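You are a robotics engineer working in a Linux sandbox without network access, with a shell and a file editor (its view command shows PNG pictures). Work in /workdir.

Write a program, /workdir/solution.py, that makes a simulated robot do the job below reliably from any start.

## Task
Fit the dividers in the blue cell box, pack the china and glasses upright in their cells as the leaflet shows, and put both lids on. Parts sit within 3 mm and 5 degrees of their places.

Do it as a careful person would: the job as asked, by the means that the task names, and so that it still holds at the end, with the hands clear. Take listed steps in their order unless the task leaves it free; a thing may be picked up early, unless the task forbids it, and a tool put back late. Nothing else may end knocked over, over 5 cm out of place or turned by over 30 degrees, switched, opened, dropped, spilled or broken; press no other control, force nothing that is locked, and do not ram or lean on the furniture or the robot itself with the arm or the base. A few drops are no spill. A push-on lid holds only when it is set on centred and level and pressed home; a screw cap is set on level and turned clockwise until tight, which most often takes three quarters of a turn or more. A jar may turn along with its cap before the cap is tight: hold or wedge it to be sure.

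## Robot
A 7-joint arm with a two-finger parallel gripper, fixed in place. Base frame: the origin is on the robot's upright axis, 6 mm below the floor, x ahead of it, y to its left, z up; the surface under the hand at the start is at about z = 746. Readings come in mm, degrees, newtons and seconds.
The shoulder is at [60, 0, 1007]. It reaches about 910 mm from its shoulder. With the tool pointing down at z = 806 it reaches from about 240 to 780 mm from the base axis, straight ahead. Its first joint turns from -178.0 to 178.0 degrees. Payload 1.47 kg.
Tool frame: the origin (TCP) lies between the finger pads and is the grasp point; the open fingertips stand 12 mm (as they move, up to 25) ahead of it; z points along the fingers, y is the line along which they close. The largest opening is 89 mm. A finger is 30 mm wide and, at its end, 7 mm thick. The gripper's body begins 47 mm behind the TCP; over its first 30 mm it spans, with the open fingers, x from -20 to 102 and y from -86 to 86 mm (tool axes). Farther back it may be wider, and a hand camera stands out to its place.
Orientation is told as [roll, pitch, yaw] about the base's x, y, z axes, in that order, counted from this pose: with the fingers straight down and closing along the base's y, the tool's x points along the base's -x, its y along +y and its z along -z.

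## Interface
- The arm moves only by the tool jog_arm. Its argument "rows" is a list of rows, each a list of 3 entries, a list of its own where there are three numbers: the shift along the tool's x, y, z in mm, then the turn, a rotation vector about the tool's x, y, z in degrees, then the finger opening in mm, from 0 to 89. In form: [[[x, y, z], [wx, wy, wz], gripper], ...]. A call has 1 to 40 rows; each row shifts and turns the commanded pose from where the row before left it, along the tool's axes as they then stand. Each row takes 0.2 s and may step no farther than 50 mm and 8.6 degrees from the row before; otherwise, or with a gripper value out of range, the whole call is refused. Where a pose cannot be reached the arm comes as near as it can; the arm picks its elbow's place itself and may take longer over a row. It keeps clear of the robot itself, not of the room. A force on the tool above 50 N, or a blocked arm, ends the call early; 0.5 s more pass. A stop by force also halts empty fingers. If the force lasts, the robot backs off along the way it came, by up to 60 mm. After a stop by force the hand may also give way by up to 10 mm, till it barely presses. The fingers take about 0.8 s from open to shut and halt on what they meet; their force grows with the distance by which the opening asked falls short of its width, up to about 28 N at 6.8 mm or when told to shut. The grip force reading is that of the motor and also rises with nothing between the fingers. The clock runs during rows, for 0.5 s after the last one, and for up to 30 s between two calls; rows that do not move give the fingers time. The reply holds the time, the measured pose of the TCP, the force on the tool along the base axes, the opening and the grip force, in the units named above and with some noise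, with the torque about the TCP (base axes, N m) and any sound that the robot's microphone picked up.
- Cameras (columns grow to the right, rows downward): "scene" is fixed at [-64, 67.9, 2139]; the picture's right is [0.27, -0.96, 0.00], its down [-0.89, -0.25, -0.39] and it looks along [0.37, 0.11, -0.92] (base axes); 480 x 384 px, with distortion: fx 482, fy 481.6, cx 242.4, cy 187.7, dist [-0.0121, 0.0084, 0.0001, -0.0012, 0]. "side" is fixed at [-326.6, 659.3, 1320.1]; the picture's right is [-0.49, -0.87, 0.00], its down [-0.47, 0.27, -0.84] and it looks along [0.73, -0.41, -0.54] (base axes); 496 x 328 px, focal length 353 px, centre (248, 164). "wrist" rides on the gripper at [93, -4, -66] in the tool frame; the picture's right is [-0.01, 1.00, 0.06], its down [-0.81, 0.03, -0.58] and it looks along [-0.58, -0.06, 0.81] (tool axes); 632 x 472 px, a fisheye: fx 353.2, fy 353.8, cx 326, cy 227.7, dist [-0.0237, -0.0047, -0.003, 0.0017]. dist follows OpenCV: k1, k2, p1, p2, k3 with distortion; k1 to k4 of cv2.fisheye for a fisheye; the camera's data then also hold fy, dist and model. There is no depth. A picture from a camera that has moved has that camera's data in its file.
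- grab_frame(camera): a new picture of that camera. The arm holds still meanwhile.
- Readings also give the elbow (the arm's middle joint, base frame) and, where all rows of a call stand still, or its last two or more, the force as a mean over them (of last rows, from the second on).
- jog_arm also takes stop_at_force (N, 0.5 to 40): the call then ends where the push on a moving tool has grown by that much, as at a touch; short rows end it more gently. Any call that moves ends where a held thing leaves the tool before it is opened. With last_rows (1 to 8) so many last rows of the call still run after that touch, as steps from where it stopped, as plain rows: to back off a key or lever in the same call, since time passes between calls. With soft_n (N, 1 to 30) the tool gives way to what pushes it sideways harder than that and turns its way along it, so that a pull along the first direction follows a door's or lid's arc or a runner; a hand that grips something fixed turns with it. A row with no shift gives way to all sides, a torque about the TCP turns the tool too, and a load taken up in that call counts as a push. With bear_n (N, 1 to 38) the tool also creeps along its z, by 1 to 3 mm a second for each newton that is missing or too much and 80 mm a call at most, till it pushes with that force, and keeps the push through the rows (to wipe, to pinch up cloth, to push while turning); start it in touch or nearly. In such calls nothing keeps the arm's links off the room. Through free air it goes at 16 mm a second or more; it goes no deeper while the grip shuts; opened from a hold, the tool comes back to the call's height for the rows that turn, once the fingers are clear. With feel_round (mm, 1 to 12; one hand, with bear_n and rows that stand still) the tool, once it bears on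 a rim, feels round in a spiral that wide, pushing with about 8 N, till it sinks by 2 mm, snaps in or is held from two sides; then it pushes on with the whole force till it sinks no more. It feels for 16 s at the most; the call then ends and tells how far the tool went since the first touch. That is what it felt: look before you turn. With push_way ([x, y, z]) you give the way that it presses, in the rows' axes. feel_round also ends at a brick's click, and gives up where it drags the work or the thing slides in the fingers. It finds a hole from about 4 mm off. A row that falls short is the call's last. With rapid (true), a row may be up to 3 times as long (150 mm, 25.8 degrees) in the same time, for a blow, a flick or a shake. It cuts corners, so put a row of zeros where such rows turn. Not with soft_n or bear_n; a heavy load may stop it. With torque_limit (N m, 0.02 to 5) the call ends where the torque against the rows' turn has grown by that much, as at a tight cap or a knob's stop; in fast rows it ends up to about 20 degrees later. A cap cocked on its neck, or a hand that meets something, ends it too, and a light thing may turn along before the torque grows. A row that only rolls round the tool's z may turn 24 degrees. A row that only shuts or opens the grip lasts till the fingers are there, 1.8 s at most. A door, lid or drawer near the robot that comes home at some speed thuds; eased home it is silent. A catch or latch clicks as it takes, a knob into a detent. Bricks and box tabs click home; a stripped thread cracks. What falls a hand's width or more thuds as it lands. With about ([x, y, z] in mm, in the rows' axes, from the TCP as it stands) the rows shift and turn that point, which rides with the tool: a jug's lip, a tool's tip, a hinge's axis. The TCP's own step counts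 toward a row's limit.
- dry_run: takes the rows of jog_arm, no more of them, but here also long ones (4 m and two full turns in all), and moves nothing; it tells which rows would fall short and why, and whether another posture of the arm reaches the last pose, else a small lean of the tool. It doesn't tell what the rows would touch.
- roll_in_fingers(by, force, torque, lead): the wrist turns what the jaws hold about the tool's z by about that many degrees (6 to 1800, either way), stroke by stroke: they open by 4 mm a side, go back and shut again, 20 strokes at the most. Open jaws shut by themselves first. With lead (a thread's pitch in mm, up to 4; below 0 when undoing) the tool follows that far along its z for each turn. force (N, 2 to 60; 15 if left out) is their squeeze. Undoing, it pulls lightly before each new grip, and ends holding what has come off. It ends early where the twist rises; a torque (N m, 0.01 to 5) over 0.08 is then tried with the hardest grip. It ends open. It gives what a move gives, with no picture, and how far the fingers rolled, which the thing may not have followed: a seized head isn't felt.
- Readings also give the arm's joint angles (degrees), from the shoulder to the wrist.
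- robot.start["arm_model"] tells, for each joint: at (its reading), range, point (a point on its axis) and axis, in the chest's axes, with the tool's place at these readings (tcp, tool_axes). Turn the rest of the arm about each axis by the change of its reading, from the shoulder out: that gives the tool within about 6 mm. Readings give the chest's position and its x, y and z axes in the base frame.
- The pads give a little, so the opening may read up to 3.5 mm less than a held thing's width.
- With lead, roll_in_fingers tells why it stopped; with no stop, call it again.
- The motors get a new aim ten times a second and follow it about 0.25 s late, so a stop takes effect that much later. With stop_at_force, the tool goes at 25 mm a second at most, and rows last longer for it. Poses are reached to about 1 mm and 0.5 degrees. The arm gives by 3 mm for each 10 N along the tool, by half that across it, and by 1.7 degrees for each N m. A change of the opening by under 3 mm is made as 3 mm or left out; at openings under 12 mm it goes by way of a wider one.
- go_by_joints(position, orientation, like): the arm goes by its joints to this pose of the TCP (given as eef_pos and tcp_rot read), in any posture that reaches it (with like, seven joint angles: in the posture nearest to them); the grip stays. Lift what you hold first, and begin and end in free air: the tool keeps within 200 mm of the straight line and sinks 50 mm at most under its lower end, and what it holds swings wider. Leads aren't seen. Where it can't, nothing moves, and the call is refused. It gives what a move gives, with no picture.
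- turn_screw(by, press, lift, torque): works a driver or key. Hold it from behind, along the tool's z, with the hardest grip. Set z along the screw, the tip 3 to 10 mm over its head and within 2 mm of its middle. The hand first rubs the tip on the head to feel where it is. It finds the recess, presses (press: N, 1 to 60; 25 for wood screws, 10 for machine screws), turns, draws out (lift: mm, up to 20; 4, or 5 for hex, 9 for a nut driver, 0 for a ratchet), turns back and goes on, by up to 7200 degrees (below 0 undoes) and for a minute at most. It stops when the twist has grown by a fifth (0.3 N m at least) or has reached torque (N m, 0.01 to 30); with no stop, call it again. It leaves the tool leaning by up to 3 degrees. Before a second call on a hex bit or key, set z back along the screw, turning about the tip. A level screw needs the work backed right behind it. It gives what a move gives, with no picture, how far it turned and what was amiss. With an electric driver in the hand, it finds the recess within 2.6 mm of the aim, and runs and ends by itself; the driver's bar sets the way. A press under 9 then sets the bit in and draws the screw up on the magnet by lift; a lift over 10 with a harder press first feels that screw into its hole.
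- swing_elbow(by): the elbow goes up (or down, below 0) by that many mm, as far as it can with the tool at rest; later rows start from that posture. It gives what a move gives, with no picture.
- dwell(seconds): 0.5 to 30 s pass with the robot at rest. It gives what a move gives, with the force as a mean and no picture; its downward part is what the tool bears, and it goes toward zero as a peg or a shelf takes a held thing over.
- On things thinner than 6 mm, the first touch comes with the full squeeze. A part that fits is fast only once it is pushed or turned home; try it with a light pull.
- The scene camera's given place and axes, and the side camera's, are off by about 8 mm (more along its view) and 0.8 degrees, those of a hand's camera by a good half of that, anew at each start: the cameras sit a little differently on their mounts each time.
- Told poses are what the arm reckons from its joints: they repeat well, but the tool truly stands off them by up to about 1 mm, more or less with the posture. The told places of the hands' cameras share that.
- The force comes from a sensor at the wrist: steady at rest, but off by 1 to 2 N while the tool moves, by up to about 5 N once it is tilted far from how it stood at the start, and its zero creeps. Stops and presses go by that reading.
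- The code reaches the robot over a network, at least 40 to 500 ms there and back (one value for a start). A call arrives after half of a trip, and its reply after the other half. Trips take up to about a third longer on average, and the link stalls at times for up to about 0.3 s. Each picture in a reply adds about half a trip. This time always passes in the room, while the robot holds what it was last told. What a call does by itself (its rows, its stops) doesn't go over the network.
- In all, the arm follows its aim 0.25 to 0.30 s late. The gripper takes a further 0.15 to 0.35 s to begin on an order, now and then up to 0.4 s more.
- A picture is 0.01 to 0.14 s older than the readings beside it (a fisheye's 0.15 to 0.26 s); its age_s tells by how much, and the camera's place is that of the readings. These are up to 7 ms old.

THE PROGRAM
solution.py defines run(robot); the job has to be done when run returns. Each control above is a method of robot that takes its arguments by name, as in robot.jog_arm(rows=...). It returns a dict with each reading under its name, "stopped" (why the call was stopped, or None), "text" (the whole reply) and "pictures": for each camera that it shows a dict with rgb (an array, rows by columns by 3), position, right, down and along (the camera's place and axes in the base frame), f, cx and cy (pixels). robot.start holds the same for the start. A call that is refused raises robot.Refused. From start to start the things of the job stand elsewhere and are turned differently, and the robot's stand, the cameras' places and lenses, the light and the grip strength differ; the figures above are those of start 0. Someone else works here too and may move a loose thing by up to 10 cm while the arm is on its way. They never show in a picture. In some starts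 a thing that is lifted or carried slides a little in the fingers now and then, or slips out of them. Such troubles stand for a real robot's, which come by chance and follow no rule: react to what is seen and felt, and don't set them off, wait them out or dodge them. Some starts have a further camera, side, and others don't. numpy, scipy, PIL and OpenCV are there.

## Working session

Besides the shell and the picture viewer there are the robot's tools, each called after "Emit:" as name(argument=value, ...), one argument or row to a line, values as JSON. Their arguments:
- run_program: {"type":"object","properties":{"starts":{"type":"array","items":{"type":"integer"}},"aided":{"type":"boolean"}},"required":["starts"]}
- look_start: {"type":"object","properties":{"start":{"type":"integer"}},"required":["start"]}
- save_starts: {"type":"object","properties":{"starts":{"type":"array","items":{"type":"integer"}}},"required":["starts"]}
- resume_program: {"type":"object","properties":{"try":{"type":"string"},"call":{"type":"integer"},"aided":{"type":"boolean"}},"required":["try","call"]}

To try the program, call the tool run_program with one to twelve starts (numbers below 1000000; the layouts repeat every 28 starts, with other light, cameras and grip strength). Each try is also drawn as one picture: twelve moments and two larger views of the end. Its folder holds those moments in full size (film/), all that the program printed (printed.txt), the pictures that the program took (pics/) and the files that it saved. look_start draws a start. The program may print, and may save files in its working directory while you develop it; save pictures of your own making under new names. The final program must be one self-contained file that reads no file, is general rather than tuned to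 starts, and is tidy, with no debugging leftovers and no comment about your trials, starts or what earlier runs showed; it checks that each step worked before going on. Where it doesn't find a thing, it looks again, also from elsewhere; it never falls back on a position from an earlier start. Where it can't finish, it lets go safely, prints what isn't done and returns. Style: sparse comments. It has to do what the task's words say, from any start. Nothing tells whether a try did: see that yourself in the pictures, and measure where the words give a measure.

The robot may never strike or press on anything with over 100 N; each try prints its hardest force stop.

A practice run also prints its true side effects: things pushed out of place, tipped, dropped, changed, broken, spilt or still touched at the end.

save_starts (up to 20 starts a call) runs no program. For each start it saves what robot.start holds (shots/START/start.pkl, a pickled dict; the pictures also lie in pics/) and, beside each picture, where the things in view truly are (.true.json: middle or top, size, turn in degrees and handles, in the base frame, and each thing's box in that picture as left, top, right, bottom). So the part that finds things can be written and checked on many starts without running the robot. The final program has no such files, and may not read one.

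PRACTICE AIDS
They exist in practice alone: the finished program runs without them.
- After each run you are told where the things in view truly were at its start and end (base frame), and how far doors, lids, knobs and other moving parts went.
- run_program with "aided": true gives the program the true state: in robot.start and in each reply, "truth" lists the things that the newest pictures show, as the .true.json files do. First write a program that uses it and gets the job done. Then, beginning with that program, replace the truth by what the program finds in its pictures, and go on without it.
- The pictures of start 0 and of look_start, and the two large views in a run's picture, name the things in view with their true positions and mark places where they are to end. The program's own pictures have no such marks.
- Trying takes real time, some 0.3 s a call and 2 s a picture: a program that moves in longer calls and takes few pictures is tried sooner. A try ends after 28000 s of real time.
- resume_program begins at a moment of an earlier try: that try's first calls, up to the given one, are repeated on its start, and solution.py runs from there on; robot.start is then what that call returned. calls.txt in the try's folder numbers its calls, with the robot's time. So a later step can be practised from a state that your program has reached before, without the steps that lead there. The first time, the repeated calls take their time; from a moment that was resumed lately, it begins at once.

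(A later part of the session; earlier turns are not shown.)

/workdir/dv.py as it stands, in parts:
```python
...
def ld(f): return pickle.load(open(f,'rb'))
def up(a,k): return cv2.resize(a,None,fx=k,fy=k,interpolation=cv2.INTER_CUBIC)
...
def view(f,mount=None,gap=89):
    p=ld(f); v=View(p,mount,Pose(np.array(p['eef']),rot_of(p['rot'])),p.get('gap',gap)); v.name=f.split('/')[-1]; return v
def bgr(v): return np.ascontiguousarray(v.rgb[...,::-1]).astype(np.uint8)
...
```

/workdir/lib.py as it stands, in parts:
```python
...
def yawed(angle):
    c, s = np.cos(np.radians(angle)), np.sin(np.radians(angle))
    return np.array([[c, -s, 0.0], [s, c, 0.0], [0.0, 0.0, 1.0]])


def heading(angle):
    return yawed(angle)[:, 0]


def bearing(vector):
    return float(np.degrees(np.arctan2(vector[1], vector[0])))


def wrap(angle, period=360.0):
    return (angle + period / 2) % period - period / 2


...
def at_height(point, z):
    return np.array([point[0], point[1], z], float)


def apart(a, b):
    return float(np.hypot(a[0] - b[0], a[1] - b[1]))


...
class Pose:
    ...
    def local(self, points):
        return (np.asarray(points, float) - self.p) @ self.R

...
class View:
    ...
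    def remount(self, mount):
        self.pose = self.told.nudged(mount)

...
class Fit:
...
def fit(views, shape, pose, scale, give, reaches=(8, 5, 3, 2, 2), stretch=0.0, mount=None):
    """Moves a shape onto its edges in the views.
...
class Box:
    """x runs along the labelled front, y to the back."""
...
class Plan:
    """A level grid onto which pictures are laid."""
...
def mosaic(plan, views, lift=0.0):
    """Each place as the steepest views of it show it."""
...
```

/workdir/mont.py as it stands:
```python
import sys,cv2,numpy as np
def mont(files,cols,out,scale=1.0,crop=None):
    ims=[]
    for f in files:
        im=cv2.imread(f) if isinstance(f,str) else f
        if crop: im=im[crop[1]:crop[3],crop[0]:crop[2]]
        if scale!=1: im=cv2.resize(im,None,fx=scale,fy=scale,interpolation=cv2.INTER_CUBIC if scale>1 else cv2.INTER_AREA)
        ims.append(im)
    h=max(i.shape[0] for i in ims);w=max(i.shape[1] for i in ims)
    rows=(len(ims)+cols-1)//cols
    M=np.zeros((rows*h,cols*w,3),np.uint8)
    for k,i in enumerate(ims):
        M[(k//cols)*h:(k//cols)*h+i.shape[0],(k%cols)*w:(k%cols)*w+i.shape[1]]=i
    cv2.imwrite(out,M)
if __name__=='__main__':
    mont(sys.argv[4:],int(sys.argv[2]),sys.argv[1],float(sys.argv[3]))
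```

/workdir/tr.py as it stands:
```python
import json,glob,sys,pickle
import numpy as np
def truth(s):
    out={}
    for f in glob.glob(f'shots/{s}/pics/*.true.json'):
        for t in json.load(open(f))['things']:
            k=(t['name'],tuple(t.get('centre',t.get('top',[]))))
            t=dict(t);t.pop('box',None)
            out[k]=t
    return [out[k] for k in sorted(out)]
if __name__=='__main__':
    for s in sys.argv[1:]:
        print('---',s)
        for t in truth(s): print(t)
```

Emit:
run_program(
  starts=[0,1,2,3,4,5,6,7,8,9,10,11],
)

```text
start 0: the program ran to its end; ended at 66 s after 34 calls; force stops 0; side effects: none; picture: runs/009_start0/film.png
truly, at the start (base frame, mm): long divider middle [715.0, 5.0, 767.0], turned 147.0 degrees; long divider middle [676.0, -48.0, 773.0], turned 150.0 degrees; short divider middle [688.0, -26.0, 773.0], turned 150.0 degrees; short divider middle [664.0, -69.0, 773.0], turned 150.0 degrees; short divider middle [651.0, -91.0, 773.0], turned 150.0 degrees; cordial glass middle [65.0, 391.0, 783.0], turned 171.0 degrees; cordial glass middle [412.0, 535.0, 783.0], turned 15.0 degrees; cordial glass middle [465.0, 450.0, 783.0], turned -88.0 degrees; cordial glass middle [119.0, 371.0, 783.0], turned 140.0 degrees; egg cup middle [275.0, 514.0, 776.0], turned 153.0 degrees; egg cup middle [369.0, 157.0, 776.0], turned 105.0 degrees; egg cup middle [222.0, 436.0, 776.0], turned -40.0 degrees; egg cup middle [306.0, 651.0, 776.0], turned 26.0 degrees; salt shaker middle [66.0, 524.0, 781.0], turned -124.0 degrees; pepper shaker middle [357.0, 371.0, 781.0], turned -38.0 degrees; posy vase middle [256.0, 254.0, 784.0], turned -122.0 degrees
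truly, at the end (base frame, mm): long divider middle [715.0, 5.0, 767.0], turned 147.0 degrees; long divider middle [676.0, -48.0, 773.0], turned 150.0 degrees; short divider middle [688.0, -26.0, 773.0], turned 150.0 degrees; short divider middle [664.0, -69.0, 773.0], turned 150.0 degrees; short divider middle [651.0, -91.0, 773.0], turned 150.0 degrees; cordial glass middle [65.0, 391.0, 783.0], turned 171.0 degrees; cordial glass middle [412.0, 535.0, 783.0], turned 15.0 degrees; cordial glass middle [465.0, 450.0, 783.0], turned -88.0 degrees; cordial glass middle [119.0, 371.0, 783.0], turned 140.0 degrees; egg cup middle [275.0, 514.0, 776.0], turned 153.0 degrees; egg cup middle [369.0, 157.0, 776.0], turned 105.0 degrees; egg cup middle [222.0, 436.0, 776.0], turned -40.0 degrees; egg cup middle [306.0, 651.0, 776.0], turned 26.0 degrees; salt shaker middle [66.0, 524.0, 781.0], turned -124.0 degrees; pepper shaker middle [357.0, 371.0, 781.0], turned -38.0 degrees; posy vase middle [256.0, 254.0, 784.0], turned -122.0 degrees

start 1: the program ran to its end; ended at 50 s after 34 calls; force stops 0; side effects: none; picture: runs/009_start1/film.png
truly, at the start (base frame, mm): long divider middle [624.0, 155.0, 760.0], turned 154.0 degrees; long divider middle [602.0, 109.0, 760.0], turned 154.0 degrees; short divider middle [613.0, 132.0, 760.0], turned 154.0 degrees; short divider middle [591.0, 86.0, 760.0], turned 154.0 degrees; short divider middle [580.0, 64.0, 760.0], turned 154.0 degrees; cordial glass middle [-40.0, 478.0, 770.0], turned -102.0 degrees; cordial glass middle [194.0, 573.0, 770.0], turned -117.0 degrees; cordial glass middle [553.0, 415.0, 770.0], turned -40.0 degrees; cordial glass middle [216.0, 308.0, 770.0], turned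 33.0 degrees; egg cup middle [332.0, 587.0, 763.0], turned 31.0 degrees; egg cup middle [-18.0, 660.0, 763.0], turned -15.0 degrees; egg cup middle [431.0, 480.0, 763.0], turned 58.0 degrees; egg cup middle [262.0, 434.0, 763.0], turned 166.0 degrees; salt shaker middle [85.0, 462.0, 768.0], turned -123.0 degrees; pepper shaker middle [145.0, 675.0, 768.0], turned 169.0 degrees; posy vase middle [124.0, 366.0, 770.0], turned 13.0 degrees
truly, at the end (base frame, mm): long divider middle [624.0, 155.0, 760.0], turned 154.0 degrees; long divider middle [602.0, 109.0, 760.0], turned 154.0 degrees; short divider middle [613.0, 132.0, 760.0], turned 154.0 degrees; short divider middle [591.0, 86.0, 760.0], turned 154.0 degrees; short divider middle [580.0, 64.0, 760.0], turned 154.0 degrees; cordial glass middle [-40.0, 478.0, 770.0], turned -102.0 degrees; cordial glass middle [194.0, 573.0, 770.0], turned -117.0 degrees; cordial glass middle [553.0, 415.0, 770.0], turned -40.0 degrees; cordial glass middle [216.0, 308.0, 770.0], turned 33.0 degrees; egg cup middle [332.0, 587.0, 763.0], turned 31.0 degrees; egg cup middle [-18.0, 660.0, 763.0], turned -15.0 degrees; egg cup middle [431.0, 480.0, 763.0], turned 58.0 degrees; egg cup middle [262.0, 434.0, 763.0], turned 166.0 degrees; salt shaker middle [85.0, 462.0, 768.0], turned -123.0 degrees; pepper shaker middle [145.0, 675.0, 768.0], turned 169.0 degrees; posy vase middle [124.0, 366.0, 770.0], turned 13.0 degrees

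start 2: the program ran to its end; ended at 42 s after 30 calls; force stops 0; side effects: none; picture: runs/009_start2/film.png
truly, at the start (base frame, mm): long divider middle [745.0, 113.0, 763.0], turned 152.0 degrees; long divider middle [720.0, 67.0, 763.0], turned 152.0 degrees; short divider middle [733.0, 90.0, 763.0], turned 152.0 degrees; short divider middle [708.0, 44.0, 763.0], turned 152.0 degrees; short divider middle [696.0, 21.0, 763.0], turned 152.0 degrees; cordial glass middle [473.0, 161.0, 774.0], turned -109.0 degrees; cordial glass middle [85.0, 569.0, 774.0], turned 81.0 degrees; cordial glass middle [322.0, 602.0, 774.0], turned -19.0 degrees; cordial glass middle [344.0, 494.0, 774.0], turned 92.0 degrees; egg cup middle [592.0, 494.0, 767.0], turned -50.0 degrees; egg cup middle [149.0, 379.0, 767.0], turned 41.0 degrees; egg cup middle [359.0, 405.0, 767.0], turned 11.0 degrees; egg cup middle [133.0, 631.0, 767.0], turned -19.0 degrees; salt shaker middle [314.0, 284.0, 772.0], turned -19.0 degrees; pepper shaker middle [394.0, 573.0, 772.0], turned -168.0 degrees; posy vase middle [177.0, 571.0, 775.0], turned -171.0 degrees
truly, at the end (base frame, mm): long divider middle [745.0, 113.0, 763.0], turned 152.0 degrees; long divider middle [720.0, 67.0, 763.0], turned 152.0 degrees; short divider middle [733.0, 90.0, 763.0], turned 152.0 degrees; short divider middle [708.0, 44.0, 763.0], turned 152.0 degrees; short divider middle [696.0, 21.0, 763.0], turned 152.0 degrees; cordial glass middle [473.0, 161.0, 774.0], turned -109.0 degrees; cordial glass middle [85.0, 569.0, 774.0], turned 81.0 degrees; cordial glass middle [322.0, 602.0, 774.0], turned -19.0 degrees; cordial glass middle [344.0, 494.0, 774.0], turned 92.0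 degrees; egg cup middle [592.0, 494.0, 767.0], turned -50.0 degrees; egg cup middle [149.0, 379.0, 767.0], turned 41.0 degrees; egg cup middle [359.0, 405.0, 767.0], turned 11.0 degrees; egg cup middle [133.0, 631.0, 767.0], turned -19.0 degrees; salt shaker middle [314.0, 284.0, 772.0], turned -19.0 degrees; pepper shaker middle [394.0, 573.0, 772.0], turned -168.0 degrees; posy vase middle [177.0, 571.0, 775.0], turned -171.0 degrees
skip c0
skip c5

start 3: the program ran to its end; ended at 47 s after 30 calls; force stops 0; side effects: none; picture: runs/009_start3/film.png
truly, at the start (base frame, mm): long divider middle [690.0, -51.0, 762.0], turned 135.0 degrees; long divider middle [654.0, -86.0, 762.0], turned -45.0 degrees; short divider middle [672.0, -68.0, 762.0], turned 135.0 degrees; short divider middle [636.0, -103.0, 762.0], turned 135.0 degrees; short divider middle [619.0, -121.0, 762.0], turned 135.0 degrees; cordial glass middle [318.0, 355.0, 772.0], turned 123.0 degrees; cordial glass middle [83.0, 440.0, 772.0], turned -79.0 degrees; cordial glass middle [474.0, 50.0, 772.0], turned -173.0 degrees; cordial glass middle [211.0, 410.0, 772.0], turned -93.0 degrees; egg cup middle [423.0, 356.0, 766.0], turned 140.0 degrees; egg cup middle [653.0, 344.0, 766.0], turned 159.0 degrees; egg cup middle [345.0, 564.0, 766.0], turned 133.0 degrees; egg cup middle [450.0, 415.0, 766.0], turned -152.0 degrees; salt shaker middle [354.0, 266.0, 770.0], turned -39.0 degrees; pepper shaker middle [360.0, 484.0, 770.0], turned -174.0 degrees; posy vase middle [228.0, 271.0, 773.0], turned 5.0 degrees
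truly, at the end (base frame, mm): long divider middle [690.0, -51.0, 762.0], turned 135.0 degrees; long divider middle [654.0, -86.0, 762.0], turned -45.0 degrees; short divider middle [672.0, -68.0, 762.0], turned 135.0 degrees; short divider middle [636.0, -103.0, 762.0], turned 135.0 degrees; short divider middle [619.0, -121.0, 762.0], turned 135.0 degrees; cordial glass middle [318.0, 355.0, 772.0], turned 123.0 degrees; cordial glass middle [83.0, 440.0, 772.0], turned -79.0 degrees; cordial glass middle [474.0, 50.0, 772.0], turned -173.0 degrees; cordial glass middle [211.0, 410.0, 772.0], turned -93.0 degrees; egg cup middle [423.0, 356.0, 766.0], turned 140.0 degrees; egg cup middle [653.0, 344.0, 766.0], turned 159.0 degrees; egg cup middle [345.0, 564.0, 766.0], turned 133.0 degrees; egg cup middle [450.0, 415.0, 766.0], turned -152.0 degrees; salt shaker middle [354.0, 266.0, 770.0], turned -39.0 degrees; pepper shaker middle [360.0, 484.0, 770.0], turned -174.0 degrees; posy vase middle [228.0, 271.0, 773.0], turned 5.0 degrees
skip c0
skip c5

start 4: the program ran to its end; ended at 52 s after 34 calls; force stops 0; side effects: none; picture: runs/009_start4/film.png
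truly, at the start (base frame, mm): long divider middle [681.0, 106.0, 759.0], turned 149.0 degrees; long divider middle [655.0, 64.0, 759.0], turned 149.0 degrees; short divider middle [668.0, 85.0, 759.0], turned 149.0 degrees; short divider middle [642.0, 43.0, 759.0], turned 149.0 degrees; short divider middle [632.0, -1.0, 753.0], turned 155.0 degrees; cordial glass middle [154.0, 559.0, 769.0], turned -172.0 degrees; cordial glass middle [30.0, 422.0, 769.0], turned -115.0 degrees; cordial glass middle [350.0, 220.0, 769.0], turned 95.0 degrees; cordial glass middle [255.0, 250.0, 769.0], turned -9.0 degrees; egg cup middle [-29.0, 537.0, 762.0], turned 38.0 degrees; egg cup middle [304.0, 551.0, 762.0], turned -129.0 degrees; egg cup middle [230.0, 503.0, 762.0], turned 121.0 degrees; egg cup middle [176.0, 441.0, 762.0], turned -44.0 degrees; salt shaker middle [271.0, 670.0, 767.0], turned 89.0 degrees; pepper shaker middle [81.0, 470.0, 767.0], turned -34.0 degrees; posy vase middle [275.0, 460.0, 769.0], turned -146.0 degrees
truly, at the end (base frame, mm): long divider middle [681.0, 106.0, 759.0], turned 149.0 degrees; long divider middle [655.0, 64.0, 759.0], turned 149.0 degrees; short divider middle [668.0, 85.0, 759.0], turned 149.0 degrees; short divider middle [642.0, 43.0, 759.0], turned 149.0 degrees; short divider middle [632.0, -1.0, 753.0], turned 155.0 degrees; cordial glass middle [154.0, 559.0, 769.0], turned -172.0 degrees; cordial glass middle [30.0, 422.0, 769.0], turned -115.0 degrees; cordial glass middle [350.0, 220.0, 769.0], turned 95.0 degrees; cordial glass middle [255.0, 250.0, 769.0], turned -9.0 degrees; egg cup middle [-29.0, 537.0, 762.0], turned 38.0 degrees; egg cup middle [304.0, 551.0, 762.0], turned -129.0 degrees; egg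 cup middle [230.0, 503.0, 762.0], turned 121.0 degrees; egg cup middle [176.0, 441.0, 762.0], turned -44.0 degrees; salt shaker middle [271.0, 670.0, 767.0], turned 89.0 degrees; pepper shaker middle [81.0, 470.0, 767.0], turned -34.0 degrees; posy vase middle [275.0, 460.0, 769.0], turned -146.0 degrees

start 5: the program ran to its end; ended at 53 s after 34 calls; force stops 0; side effects: none; picture: runs/009_start5/film.png
truly, at the start (base frame, mm): long divider middle [552.0, 151.0, 759.0], turned 138.0 degrees; long divider middle [518.0, 114.0, 759.0], turned 138.0 degrees; short divider middle [535.0, 132.0, 759.0], turned 138.0 degrees; short divider middle [502.0, 95.0, 759.0], turned 138.0 degrees; short divider middle [459.0, 69.0, 753.0], turned 126.0 degrees; cordial glass middle [181.0, 448.0, 769.0], turned -58.0 degrees; cordial glass middle [113.0, 511.0, 769.0], turned 163.0 degrees; cordial glass middle [70.0, 634.0, 769.0], turned 20.0 degrees; cordial glass middle [160.0, 383.0, 769.0], turned 157.0 degrees; egg cup middle [269.0, 552.0, 763.0], turned 8.0 degrees; egg cup middle [32.0, 760.0, 763.0], turned 93.0 degrees; egg cup middle [301.0, 267.0, 763.0], turned -116.0 degrees; egg cup middle [303.0, 602.0, 763.0], turned -53.0 degrees; salt shaker middle [-83.0, 617.0, 767.0], turned -17.0 degrees; pepper shaker middle [-21.0, 533.0, 767.0], turned 38.0 degrees; posy vase middle [218.0, 710.0, 770.0], turned -104.0 degrees
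truly, at the end (base frame, mm): long divider middle [552.0, 151.0, 759.0], turned 138.0 degrees; long divider middle [518.0, 114.0, 759.0], turned 138.0 degrees; short divider middle [535.0, 132.0, 759.0], turned 138.0 degrees; short divider middle [502.0, 95.0, 759.0], turned 138.0 degrees; short divider middle [459.0, 69.0, 753.0], turned 126.0 degrees; cordial glass middle [181.0, 448.0, 769.0], turned -58.0 degrees; cordial glass middle [113.0, 511.0, 769.0], turned 163.0 degrees; cordial glass middle [70.0, 634.0, 769.0], turned 20.0 degrees; cordial glass middle [160.0, 383.0, 769.0], turned 157.0 degrees; egg cup middle [269.0, 552.0, 763.0], turned 8.0 degrees; egg cup middle [32.0, 760.0, 763.0], turned 93.0 degrees; egg cup middle [301.0, 267.0, 763.0], turned -116.0 degrees; egg cup middle [303.0, 602.0, 763.0], turned -53.0 degrees; salt shaker middle [-83.0, 617.0, 767.0], turned -17.0 degrees; pepper shaker middle [-21.0, 533.0, 767.0], turned 38.0 degrees; posy vase middle [218.0, 710.0, 770.0], turned -104.0 degrees

start 6: the program ran to its end; ended at 43 s after 30 calls; force stops 0; side effects: none; picture: runs/009_start6/film.png
truly, at the start (base frame, mm): long divider middle [713.0, -117.0, 770.0], turned 121.0 degrees; long divider middle [669.0, -143.0, 770.0], turned 121.0 degrees; short divider middle [691.0, -130.0, 770.0], turned 121.0 degrees; short divider middle [646.0, -157.0, 770.0], turned 121.0 degrees; short divider middle [624.0, -170.0, 770.0], turned 121.0 degrees; cordial glass middle [378.0, 274.0, 781.0], turned 28.0 degrees; cordial glass middle [389.0, 582.0, 781.0], turned -107.0 degrees; cordial glass middle [442.0, 537.0, 781.0], turned 35.0 degrees; cordial glass middle [760.0, 302.0, 781.0],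 turned -155.0 degrees; egg cup middle [216.0, 569.0, 774.0], turned -168.0 degrees; egg cup middle [519.0, 450.0, 774.0], turned -118.0 degrees; egg cup middle [396.0, 440.0, 774.0], turned 141.0 degrees; egg cup middle [315.0, 485.0, 774.0], turned 88.0 degrees; salt shaker middle [416.0, 325.0, 779.0], turned -117.0 degrees; pepper shaker middle [655.0, 401.0, 779.0], turned -68.0 degrees; posy vase middle [521.0, 347.0, 781.0], turned -72.0 degrees
truly, at the end (base frame, mm): long divider middle [713.0, -117.0, 770.0], turned 121.0 degrees; long divider middle [669.0, -143.0, 770.0], turned 121.0 degrees; short divider middle [691.0, -130.0, 770.0], turned 121.0 degrees; short divider middle [646.0, -157.0, 770.0], turned 121.0 degrees; short divider middle [624.0, -170.0, 770.0], turned 121.0 degrees; cordial glass middle [378.0, 274.0, 781.0], turned 28.0 degrees; cordial glass middle [389.0, 582.0, 781.0], turned -107.0 degrees; cordial glass middle [442.0, 537.0, 781.0], turned 35.0 degrees; cordial glass middle [760.0, 302.0, 781.0], turned -155.0 degrees; egg cup middle [216.0, 569.0, 774.0], turned -168.0 degrees; egg cup middle [519.0, 450.0, 774.0], turned -118.0 degrees; egg cup middle [396.0, 440.0, 774.0], turned 141.0 degrees; egg cup middle [315.0, 485.0, 774.0], turned 88.0 degrees; salt shaker middle [416.0, 325.0, 779.0], turned -117.0 degrees; pepper shaker middle [655.0, 401.0, 779.0], turned -68.0 degrees; posy vase middle [521.0, 347.0, 781.0], turned -72.0 degrees
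skip c0
skip c5

start 7: the program ran to its end; ended at 49 s after 34 calls; force stops 0; side effects: none; picture: runs/009_start7/film.png
truly, at the start (base frame, mm): long divider middle [652.0, -91.0, 775.0], turned 130.0 degrees; long divider middle [612.0, -124.0, 775.0], turned 130.0 degrees; short divider middle [632.0, -107.0, 775.0], turned 130.0 degrees; short divider middle [592.0, -140.0, 775.0], turned 130.0 degrees; short divider middle [573.0, -157.0, 775.0], turned 130.0 degrees; cordial glass middle [313.0, 436.0, 786.0], turned -144.0 degrees; cordial glass middle [236.0, 281.0, 786.0], turned -50.0 degrees; cordial glass middle [478.0, 523.0, 786.0], turned 65.0 degrees; cordial glass middle [636.0, 301.0, 786.0], turned -141.0 degrees; egg cup middle [271.0, 329.0, 779.0], turned 29.0 degrees; egg cup middle [210.0, 541.0, 779.0], turned -106.0 degrees; egg cup middle [435.0, 323.0, 779.0], turned -39.0 degrees; egg cup middle [492.0, 402.0, 779.0], turned -66.0 degrees; salt shaker middle [418.0, 622.0, 784.0], turned 67.0 degrees; pepper shaker middle [184.0, 418.0, 784.0], turned -127.0 degrees; posy vase middle [306.0, 636.0, 786.0], turned 123.0 degrees
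truly, at the end (base frame, mm): long divider middle [652.0, -91.0, 775.0], turned 130.0 degrees; long divider middle [612.0, -124.0, 775.0], turned 130.0 degrees; short divider middle [632.0, -107.0, 775.0], turned 130.0 degrees; short divider middle [592.0, -140.0, 775.0], turned 130.0 degrees; short divider middle [573.0, -157.0, 775.0], turned 130.0 degrees; cordial glass middle [313.0, 436.0, 786.0], turned -144.0 degrees; cordial glass middle [236.0, 281.0, 786.0], turned -50.0 degrees; cordial glass middle [478.0, 523.0, 786.0], turned 65.0 degrees; cordial glass middle [636.0, 301.0, 786.0], turned -141.0 degrees; egg cup middle [271.0, 329.0, 779.0], turned 29.0 degrees; egg cup middle [210.0, 541.0, 779.0], turned -106.0 degrees; egg cup middle [435.0, 323.0, 779.0], turned -39.0 degrees; egg cup middle [492.0, 402.0, 779.0], turned -66.0 degrees; salt shaker middle [418.0, 622.0, 784.0], turned 67.0 degrees; pepper shaker middle [184.0, 418.0, 784.0], turned -127.0 degrees; posy vase middle [306.0, 636.0, 786.0], turned 123.0 degrees

start 8: the program ran to its end; ended at 42 s after 30 calls; force stops 0; side effects: none; picture: runs/009_start8/film.png
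truly, at the start (base frame, mm): long divider middle [708.0, 122.0, 775.0], turned 147.0 degrees; long divider middle [681.0, 80.0, 775.0], turned 147.0 degrees; short divider middle [694.0, 101.0, 775.0], turned 147.0 degrees; short divider middle [667.0, 59.0, 775.0], turned 147.0 degrees; short divider middle [654.0, 39.0, 775.0], turned 147.0 degrees; cordial glass middle [466.0, 216.0, 785.0], turned 136.0 degrees; cordial glass middle [165.0, 400.0, 785.0], turned 44.0 degrees; cordial glass middle [294.0, 416.0, 785.0], turned 44.0 degrees; cordial glass middle [202.0, 453.0, 785.0], turned 64.0 degrees; egg cup middle [294.0, 588.0, 779.0], turned 107.0 degrees; egg cup middle [523.0, 521.0, 779.0], turned 115.0 degrees; egg cup middle [342.0, 515.0, 779.0], turned -138.0 degrees; egg cup middle [152.0, 488.0, 779.0], turned -60.0 degrees; salt shaker middle [253.0, 314.0, 783.0], turned 105.0 degrees; pepper shaker middle [330.0, 643.0, 783.0], turned -105.0 degrees; posy vase middle [41.0, 535.0, 786.0], turned -91.0 degrees
truly, at the end (base frame, mm): long divider middle [708.0, 122.0, 775.0], turned 147.0 degrees; long divider middle [681.0, 80.0, 775.0], turned 147.0 degrees; short divider middle [694.0, 101.0, 775.0], turned 147.0 degrees; short divider middle [667.0, 59.0, 775.0], turned 147.0 degrees; short divider middle [654.0, 39.0, 775.0], turned 147.0 degrees; cordial glass middle [466.0, 216.0, 785.0], turned 136.0 degrees; cordial glass middle [165.0, 400.0, 785.0], turned 44.0 degrees; cordial glass middle [294.0, 416.0, 785.0], turned 44.0 degrees; cordial glass middle [202.0, 453.0, 785.0], turned 64.0 degrees; egg cup middle [294.0, 588.0, 779.0], turned 107.0 degrees; egg cup middle [523.0, 521.0, 779.0], turned 115.0 degrees; egg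 cup middle [342.0, 515.0, 779.0], turned -138.0 degrees; egg cup middle [152.0, 488.0, 779.0], turned -60.0 degrees; salt shaker middle [253.0, 314.0, 783.0], turned 105.0 degrees; pepper shaker middle [330.0, 643.0, 783.0], turned -105.0 degrees; posy vase middle [41.0, 535.0, 786.0], turned -91.0 degrees
skip c0
skip c5

start 9: the program ran to its end; ended at 53 s after 34 calls; force stops 0; side effects: none; picture: runs/009_start9/film.png
truly, at the start (base frame, mm): long divider middle [566.0, -313.0, 772.0], turned 80.0 degrees; long divider middle [513.0, -304.0, 772.0], turned 80.0 degrees; short divider middle [540.0, -308.0, 772.0], turned 80.0 degrees; short divider middle [487.0, -299.0, 772.0], turned 80.0 degrees; short divider middle [460.0, -295.0, 772.0], turned 80.0 degrees; cordial glass middle [426.0, -22.0, 783.0], turned 59.0 degrees; cordial glass middle [688.0, 419.0, 783.0], turned 25.0 degrees; cordial glass middle [610.0, 298.0, 783.0], turned 23.0 degrees; cordial glass middle [453.0, 363.0, 783.0], turned -138.0 degrees; egg cup middle [784.0, 470.0, 776.0], turned 46.0 degrees; egg cup middle [710.0, 267.0, 776.0], turned -110.0 degrees; egg cup middle [480.0, 180.0, 776.0], turned -39.0 degrees; egg cup middle [415.0, 494.0, 776.0], turned -23.0 degrees; salt shaker middle [584.0, 401.0, 781.0], turned -8.0 degrees; pepper shaker middle [507.0, 495.0, 781.0], turned -160.0 degrees; posy vase middle [397.0, 243.0, 784.0], turned -120.0 degrees
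truly, at the end (base frame, mm): long divider middle [566.0, -313.0, 772.0], turned 80.0 degrees; long divider middle [513.0, -304.0, 772.0], turned 80.0 degrees; short divider middle [540.0, -308.0, 772.0], turned 80.0 degrees; short divider middle [487.0, -299.0, 772.0], turned 80.0 degrees; short divider middle [460.0, -295.0, 772.0], turned 80.0 degrees; cordial glass middle [426.0, -22.0, 783.0], turned 59.0 degrees; cordial glass middle [688.0, 419.0, 783.0], turned 25.0 degrees; cordial glass middle [610.0, 298.0, 783.0], turned 23.0 degrees; cordial glass middle [453.0, 363.0, 783.0], turned -138.0 degrees; egg cup middle [784.0, 470.0, 776.0], turned 46.0 degrees; egg cup middle [710.0, 267.0, 776.0], turned -110.0 degrees; egg cup middle [480.0, 180.0, 776.0], turned -39.0 degrees; egg cup middle [415.0, 494.0, 776.0], turned -23.0 degrees; salt shaker middle [584.0, 401.0, 781.0], turned -8.0 degrees; pepper shaker middle [507.0, 495.0, 781.0], turned -160.0 degrees; posy vase middle [397.0, 243.0, 784.0], turned -120.0 degrees

start 10: the program ran to its end; ended at 45 s after 30 calls; force stops 0; side effects: none; picture: runs/009_start10/film.png
truly, at the start (base frame, mm): long divider middle [659.0, 251.0, 761.0], turned 136.0 degrees; long divider middle [618.0, 202.0, 767.0], turned 134.0 degrees; short divider middle [636.0, 220.0, 767.0], turned 134.0 degrees; short divider middle [600.0, 185.0, 767.0], turned 134.0 degrees; short divider middle [582.0, 167.0, 767.0], turned 134.0 degrees; cordial glass middle [229.0, 583.0, 777.0], turned -94.0 degrees; cordial glass middle [179.0, 468.0, 777.0], turned 22.0 degrees; cordial glass middle [128.0, 599.0, 777.0], turned 79.0 degrees; cordial glass middle [146.0, 682.0, 777.0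], turned -22.0 degrees; egg cup middle [-69.0, 667.0, 770.0], turned -162.0 degrees; egg cup middle [438.0, 659.0, 770.0], turned 58.0 degrees; egg cup middle [250.0, 528.0, 770.0], turned -10.0 degrees; egg cup middle [112.0, 475.0, 770.0], turned 42.0 degrees; salt shaker middle [403.0, 250.0, 775.0], turned 161.0 degrees; pepper shaker middle [47.0, 628.0, 775.0], turned -103.0 degrees; posy vase middle [340.0, 662.0, 778.0], turned 38.0 degrees
truly, at the end (base frame, mm): long divider middle [659.0, 251.0, 761.0], turned 136.0 degrees; long divider middle [618.0, 202.0, 767.0], turned 134.0 degrees; short divider middle [636.0, 220.0, 767.0], turned 134.0 degrees; short divider middle [600.0, 185.0, 767.0], turned 134.0 degrees; short divider middle [582.0, 167.0, 767.0], turned 134.0 degrees; cordial glass middle [229.0, 583.0, 777.0], turned -94.0 degrees; cordial glass middle [179.0, 468.0, 777.0], turned 22.0 degrees; cordial glass middle [128.0, 599.0, 777.0], turned 79.0 degrees; cordial glass middle [146.0, 682.0, 777.0], turned -22.0 degrees; egg cup middle [-69.0, 667.0, 770.0], turned -162.0 degrees; egg cup middle [438.0, 659.0, 770.0], turned 58.0 degrees; egg cup middle [250.0, 528.0, 770.0], turned -10.0 degrees; egg cup middle [112.0, 475.0, 770.0], turned 42.0 degrees; salt shaker middle [403.0, 250.0, 775.0], turned 161.0 degrees; pepper shaker middle [47.0, 628.0, 775.0], turned -103.0 degrees; posy vase middle [340.0, 662.0, 778.0], turned 38.0 degrees
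skip c0
skip c5

start 11: the program ran to its end; ended at 57 s after 34 calls; force stops 0; side effects: none; picture: runs/009_start11/film.png
truly, at the start (base frame, mm): long divider middle [733.0, -147.0, 771.0], turned 113.0 degrees; long divider middle [688.0, -166.0, 771.0], turned 113.0 degrees; short divider middle [710.0, -157.0, 771.0], turned 113.0 degrees; short divider middle [665.0, -175.0, 771.0], turned 113.0 degrees; short divider middle [643.0, -185.0, 771.0], turned 113.0 degrees; cordial glass middle [405.0, 208.0, 781.0], turned 72.0 degrees; cordial glass middle [406.0, 394.0, 781.0], turned 45.0 degrees; cordial glass middle [432.0, 312.0, 781.0], turned -162.0 degrees; cordial glass middle [331.0, 274.0, 781.0], turned 97.0 degrees; egg cup middle [552.0, 393.0, 774.0], turned -47.0 degrees; egg cup middle [257.0, 494.0, 774.0], turned 54.0 degrees; egg cup middle [365.0, 485.0, 774.0], turned 45.0 degrees; egg cup middle [717.0, 172.0, 774.0], turned -46.0 degrees; salt shaker middle [410.0, 114.0, 779.0], turned -36.0 degrees; pepper shaker middle [434.0, 488.0, 779.0], turned 11.0 degrees; posy vase middle [547.0, 469.0, 781.0], turned -177.0 degrees
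truly, at the end (base frame, mm): long divider middle [733.0, -147.0, 771.0], turned 113.0 degrees; long divider middle [688.0, -166.0, 771.0], turned 113.0 degrees; short divider middle [710.0, -157.0, 771.0], turned 113.0 degrees; short divider middle [665.0, -175.0, 771.0], turned 113.0 degrees; short divider middle [643.0, -185.0, 771.0], turned 113.0 degrees; cordial glass middle [405.0, 208.0, 781.0], turned 72.0 degrees; cordial glass middle [406.0, 394.0, 781.0], turned 45.0 degrees; cordial glass middle [432.0, 312.0, 781.0], turned -162.0 degrees; cordial glass middle [331.0, 274.0, 781.0], turned 97.0 degrees; egg cup middle [552.0, 393.0, 774.0], turned -47.0 degrees; egg cup middle [257.0, 494.0, 774.0], turned 54.0 degrees; egg cup middle [365.0, 485.0, 774.0], turned 45.0 degrees; egg cup middle [717.0, 172.0, 774.0], turned -46.0 degrees; salt shaker middle [410.0, 114.0, 779.0], turned -36.0 degrees; pepper shaker middle [434.0, 488.0, 779.0], turned 11.0 degrees; posy vase middle [547.0, 469.0, 781.0], turned -177.0 degrees
```

```bash
cd /workdir && cat > t5.py <<'E'
from dv import *
ims=[bgr(view(f'runs/009_start{s}/l0.pkl'))[:330] for s in range(12)]
mont(ims,3,'v/m1.png',1.0)
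E
python3 t5.py
```

```text
(no output)
```

View /workdir/v/m1.png

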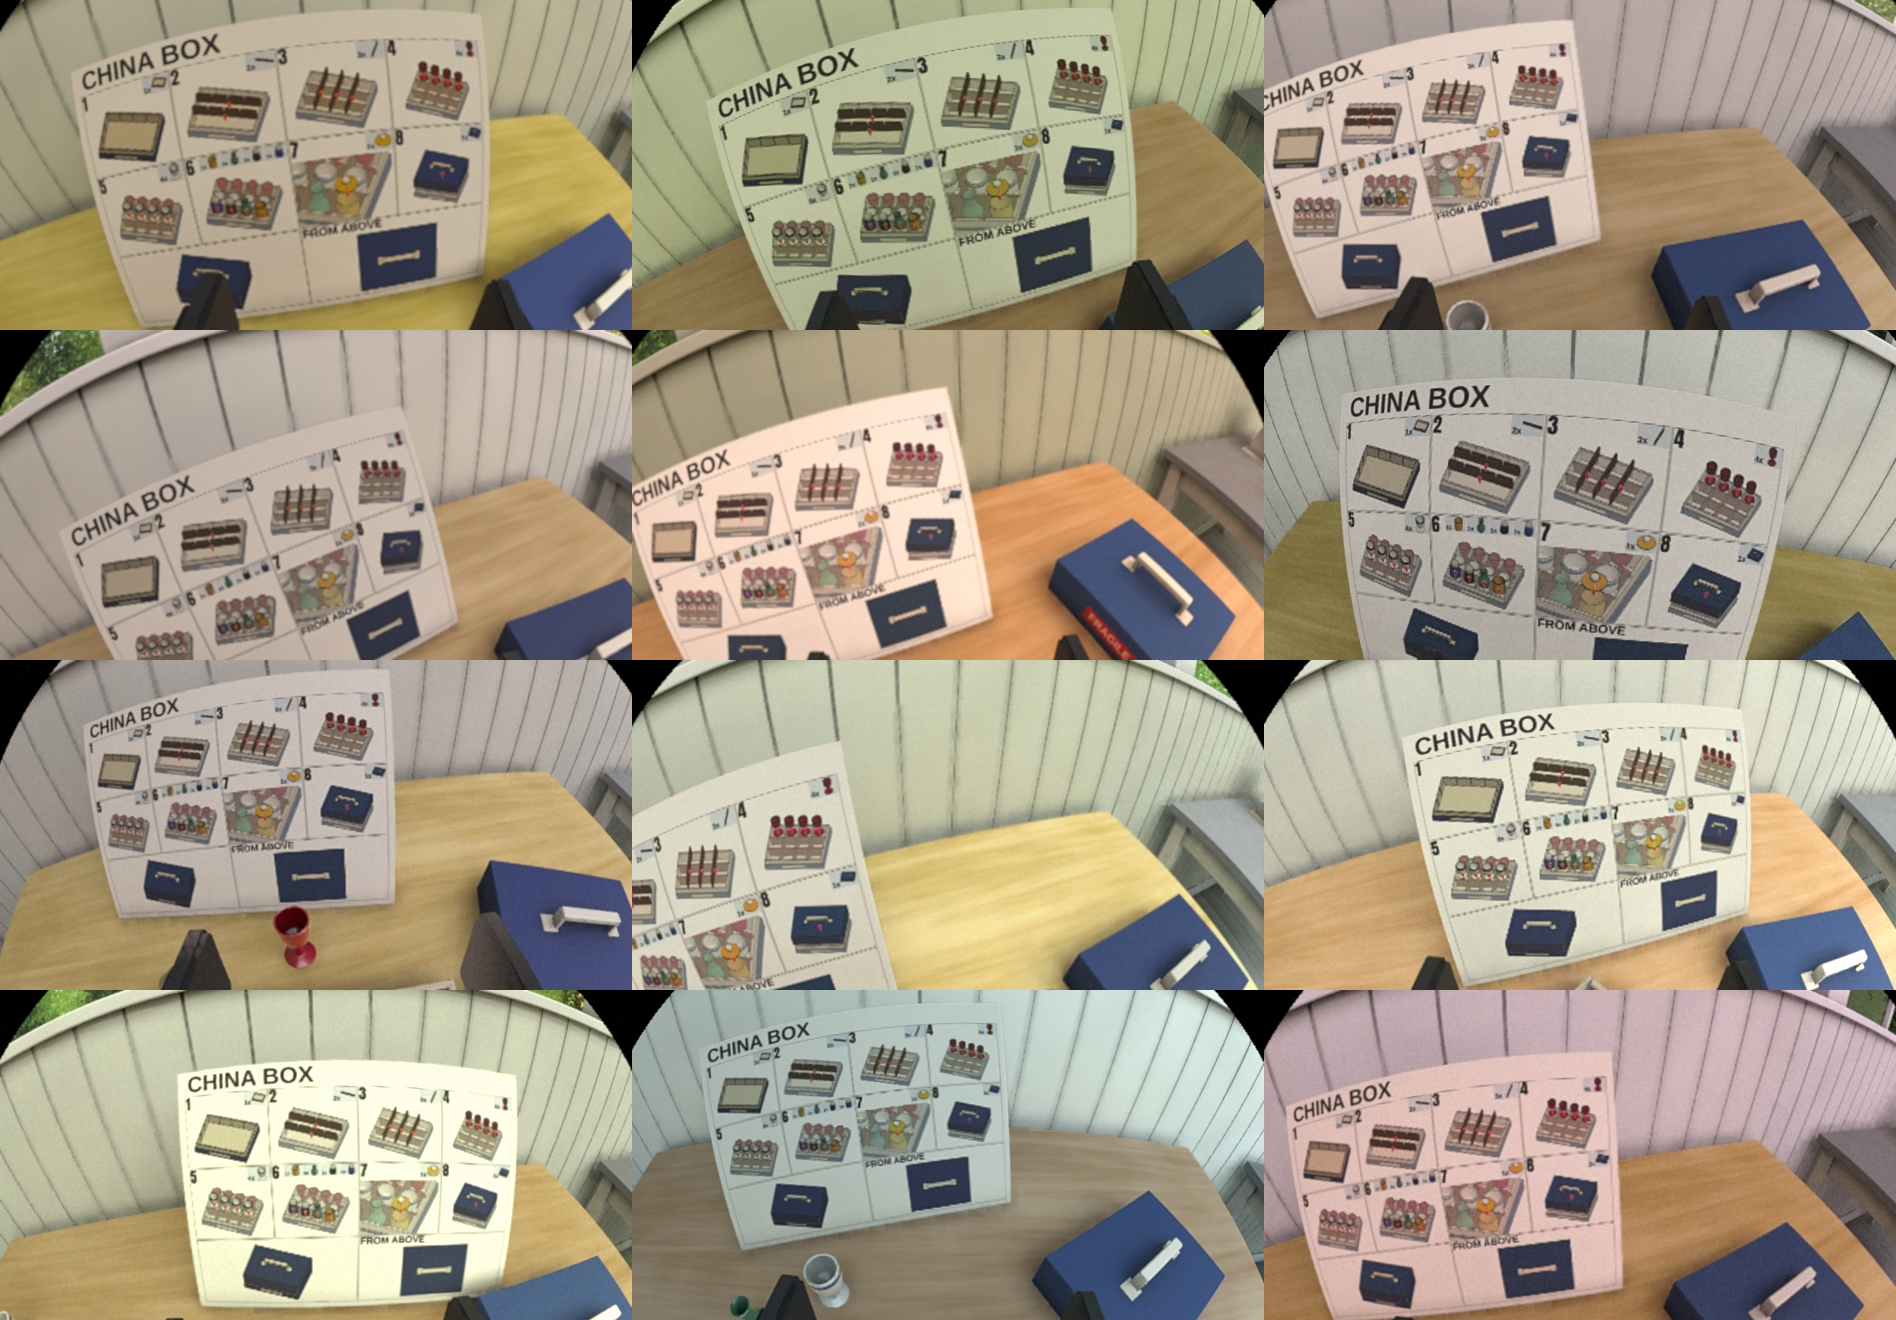

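```bash
cd /workdir && python3 - <<'E'
from dv import *
M=cv2.imread('v/m1.png')
c=[(243,205),(897,218),(1388,195),(243,618),(768,587),(1482,578),(190,825),(668,970),(1575,860),(315,1210),(820,1138),(1400,1218)]
ims=[]
for x,y in c:
    im=M[y-30:y+30,x-45:x+45].astype(float); im=np.clip(im/np.percentile(im.reshape(-1,3),85,axis=0)*235,0,255).astype(np.uint8)
    ims.append(up(im,4))
mont(ims,4,'v/m2.png')
E
```

```text
(no output)
```

View /workdir/v/m2.png

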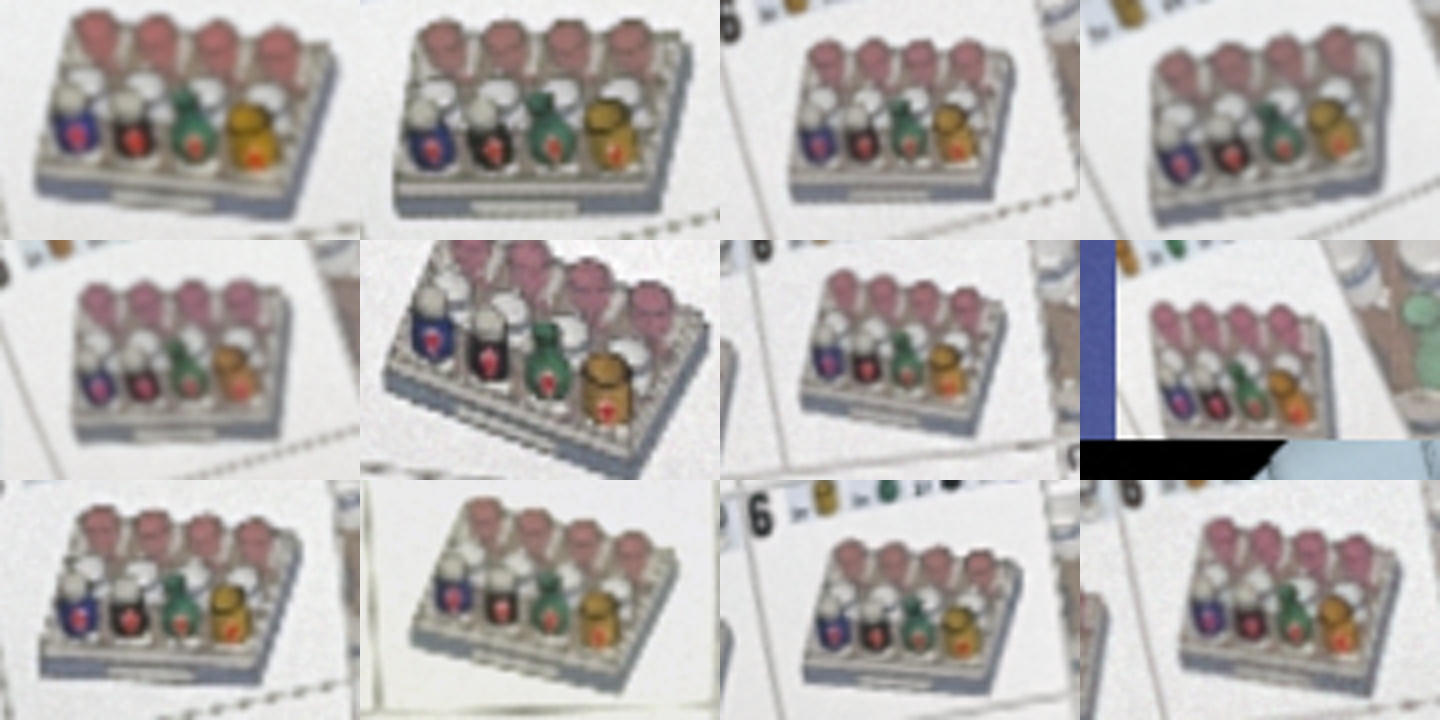

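```bash
cd /workdir && cat >> dv.py <<'E'
import os
from tr import truth
SH=np.array([60.,0,1007])
def load(s,run=None):
    r=run or sorted(glob.glob(f'runs/*_start{s}/c1.pkl'))[-1][:-7]
    V=[view(f) for f in sorted(glob.glob(r+'/s[0-9].pkl'))]; C=[view(f) for f in sorted(glob.glob(r+'/[cf][0-9].pkl'))]
    if not os.path.exists(r+'/cal.pkl'):
        p,R,sc=ld(r+'/box.pkl')
        f=fit(C,Box(),Pose(p,R),sc,[10,10,10,0,0,3],(10,7,5,3,2,2,2),0.05,np.zeros(6))
        pickle.dump((f.pose.p,f.pose.R,f.scale,f.mount,f.quality),open(r+'/cal.pkl','wb'))
    p,R,sc,m,q=ld(r+'/cal.pkl')
    for v in V+C: v.remount(m)
    B=Pose(p,R)
    if B.local(SH)[1]>0: B=Pose(B.p,B.R@yawed(180))
    return V,C,Fit(B,sc,m,q,1)
E
cat > t6.py <<'E'
from dv import *
ims=[]
for s in map(int,sys.argv[1:]):
    t=time.time(); V,C,b=load(s); T=truth(s)
    tz=min(t['foot_top_z'][0] for t in T); L=[t['size'][0] for t in T if 'long' in t['name']][0]
    print(s,b.pose.p,round(b.pose.yaw,1),'r',round(apart(b.pose.p,SH)),'rel',round(wrap(b.pose.yaw+90-bearing(b.pose.p-SH))),round(b.scale,3),b.mount,round(b.quality,2),'| dz',round(b.pose.p[2]-tz,1),'L/s',round(L/b.scale,1))
    az=bearing(V[3].pose.p-SH)
    plan=Plan(at_height(SH+heading(az)*600,b.pose.p[2]),(800,450),2.5,az+90)
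    M,ok=mosaic(plan,V); ims.append(np.ascontiguousarray(M[:,::-1,::-1]).astype(np.uint8))
mont(ims,3,'v/m1.png')
E
python3 t6.py 0 1 2 3 4 5 6 7 8 9 10 11
```

```text
0 [484.19 253.76 745.86] -23.7 r 494 rel 35 0.997 [-0.49  2.58 -3.8   0.05  0.03  0.02] 0.87 | dz -0.1 L/s 220.8
1 [429.61 331.22 732.16] -29.8 r 496 rel 18 1.015 [ 0.67  1.66  0.15 -0.33 -0.25  0.08] 0.88 | dz 0.2 L/s 217.8
2 [529.65 340.14 735.48] -31.3 r 580 rel 23 1.041 [ 4.14  2.22 -4.36 -0.13  0.02 -0.04] 0.89 | dz 0.5 L/s 219.9
3 [577.02 221.37 733.96] -14.4 r 562 rel 52 0.999 [ 2.95  1.11  5.56 -0.32 -0.32  0.05] 0.89 | dz -1.0 L/s 219.2
4 [460.42 309.47 732.52] -44.9 r 506 rel 7 0.993 [  3.33  -0.14 -12.4   -0.15   0.32   0.32] 0.88 | dz 0.5 L/s 219.6
5 [383.34 398.17 732.44] -50.5 r 513 rel -11 1.002 [-3.88 -0.1   3.96 -0.03  0.21  0.09] 0.84 | dz 0.4 L/s 219.6
6 [624.54 195.52 740.01] -66.0 r 597 rel 5 1.038 [ 1.88  8.83  1.63  0.24 -0.07  0.18] 0.89 | dz -2.0 L/s 219.6
7 [549.56 163.67 747.39] -1.9 r 516 rel 70 1.029 [ 2.05 -3.7   3.33  0.15  0.26 -0.24] 0.84 | dz 0.4 L/s 220.7
8 [526.23 381.16 746.75] -3.0 r 602 rel 48 0.988 [ 0.91 -1.6   2.06 -0.3   0.02 -0.29] 0.84 | dz -1.2 L/s 220.7
9 [587.78   0.35 743.21] -84.0 r 528 rel 6 1.085 [ 2.55  1.68 -2.61  0.24 -0.26  0.14] 0.9 | dz 0.2 L/s 218.5
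10 [438.22 444.73 738.46] -30.5 r 584 rel 10 1.003 [-5.54  1.33  6.16 -0.41  0.61 -0.26] 0.91 | dz -1.5 L/s 219.3
11 [572.31 134.74 745.  ] -54.5 r 530 rel 21 0.965 [ 1.34  2.46 11.89  0.13  0.39  0.04] 0.88 | dz 0.0 L/s 220.7
```

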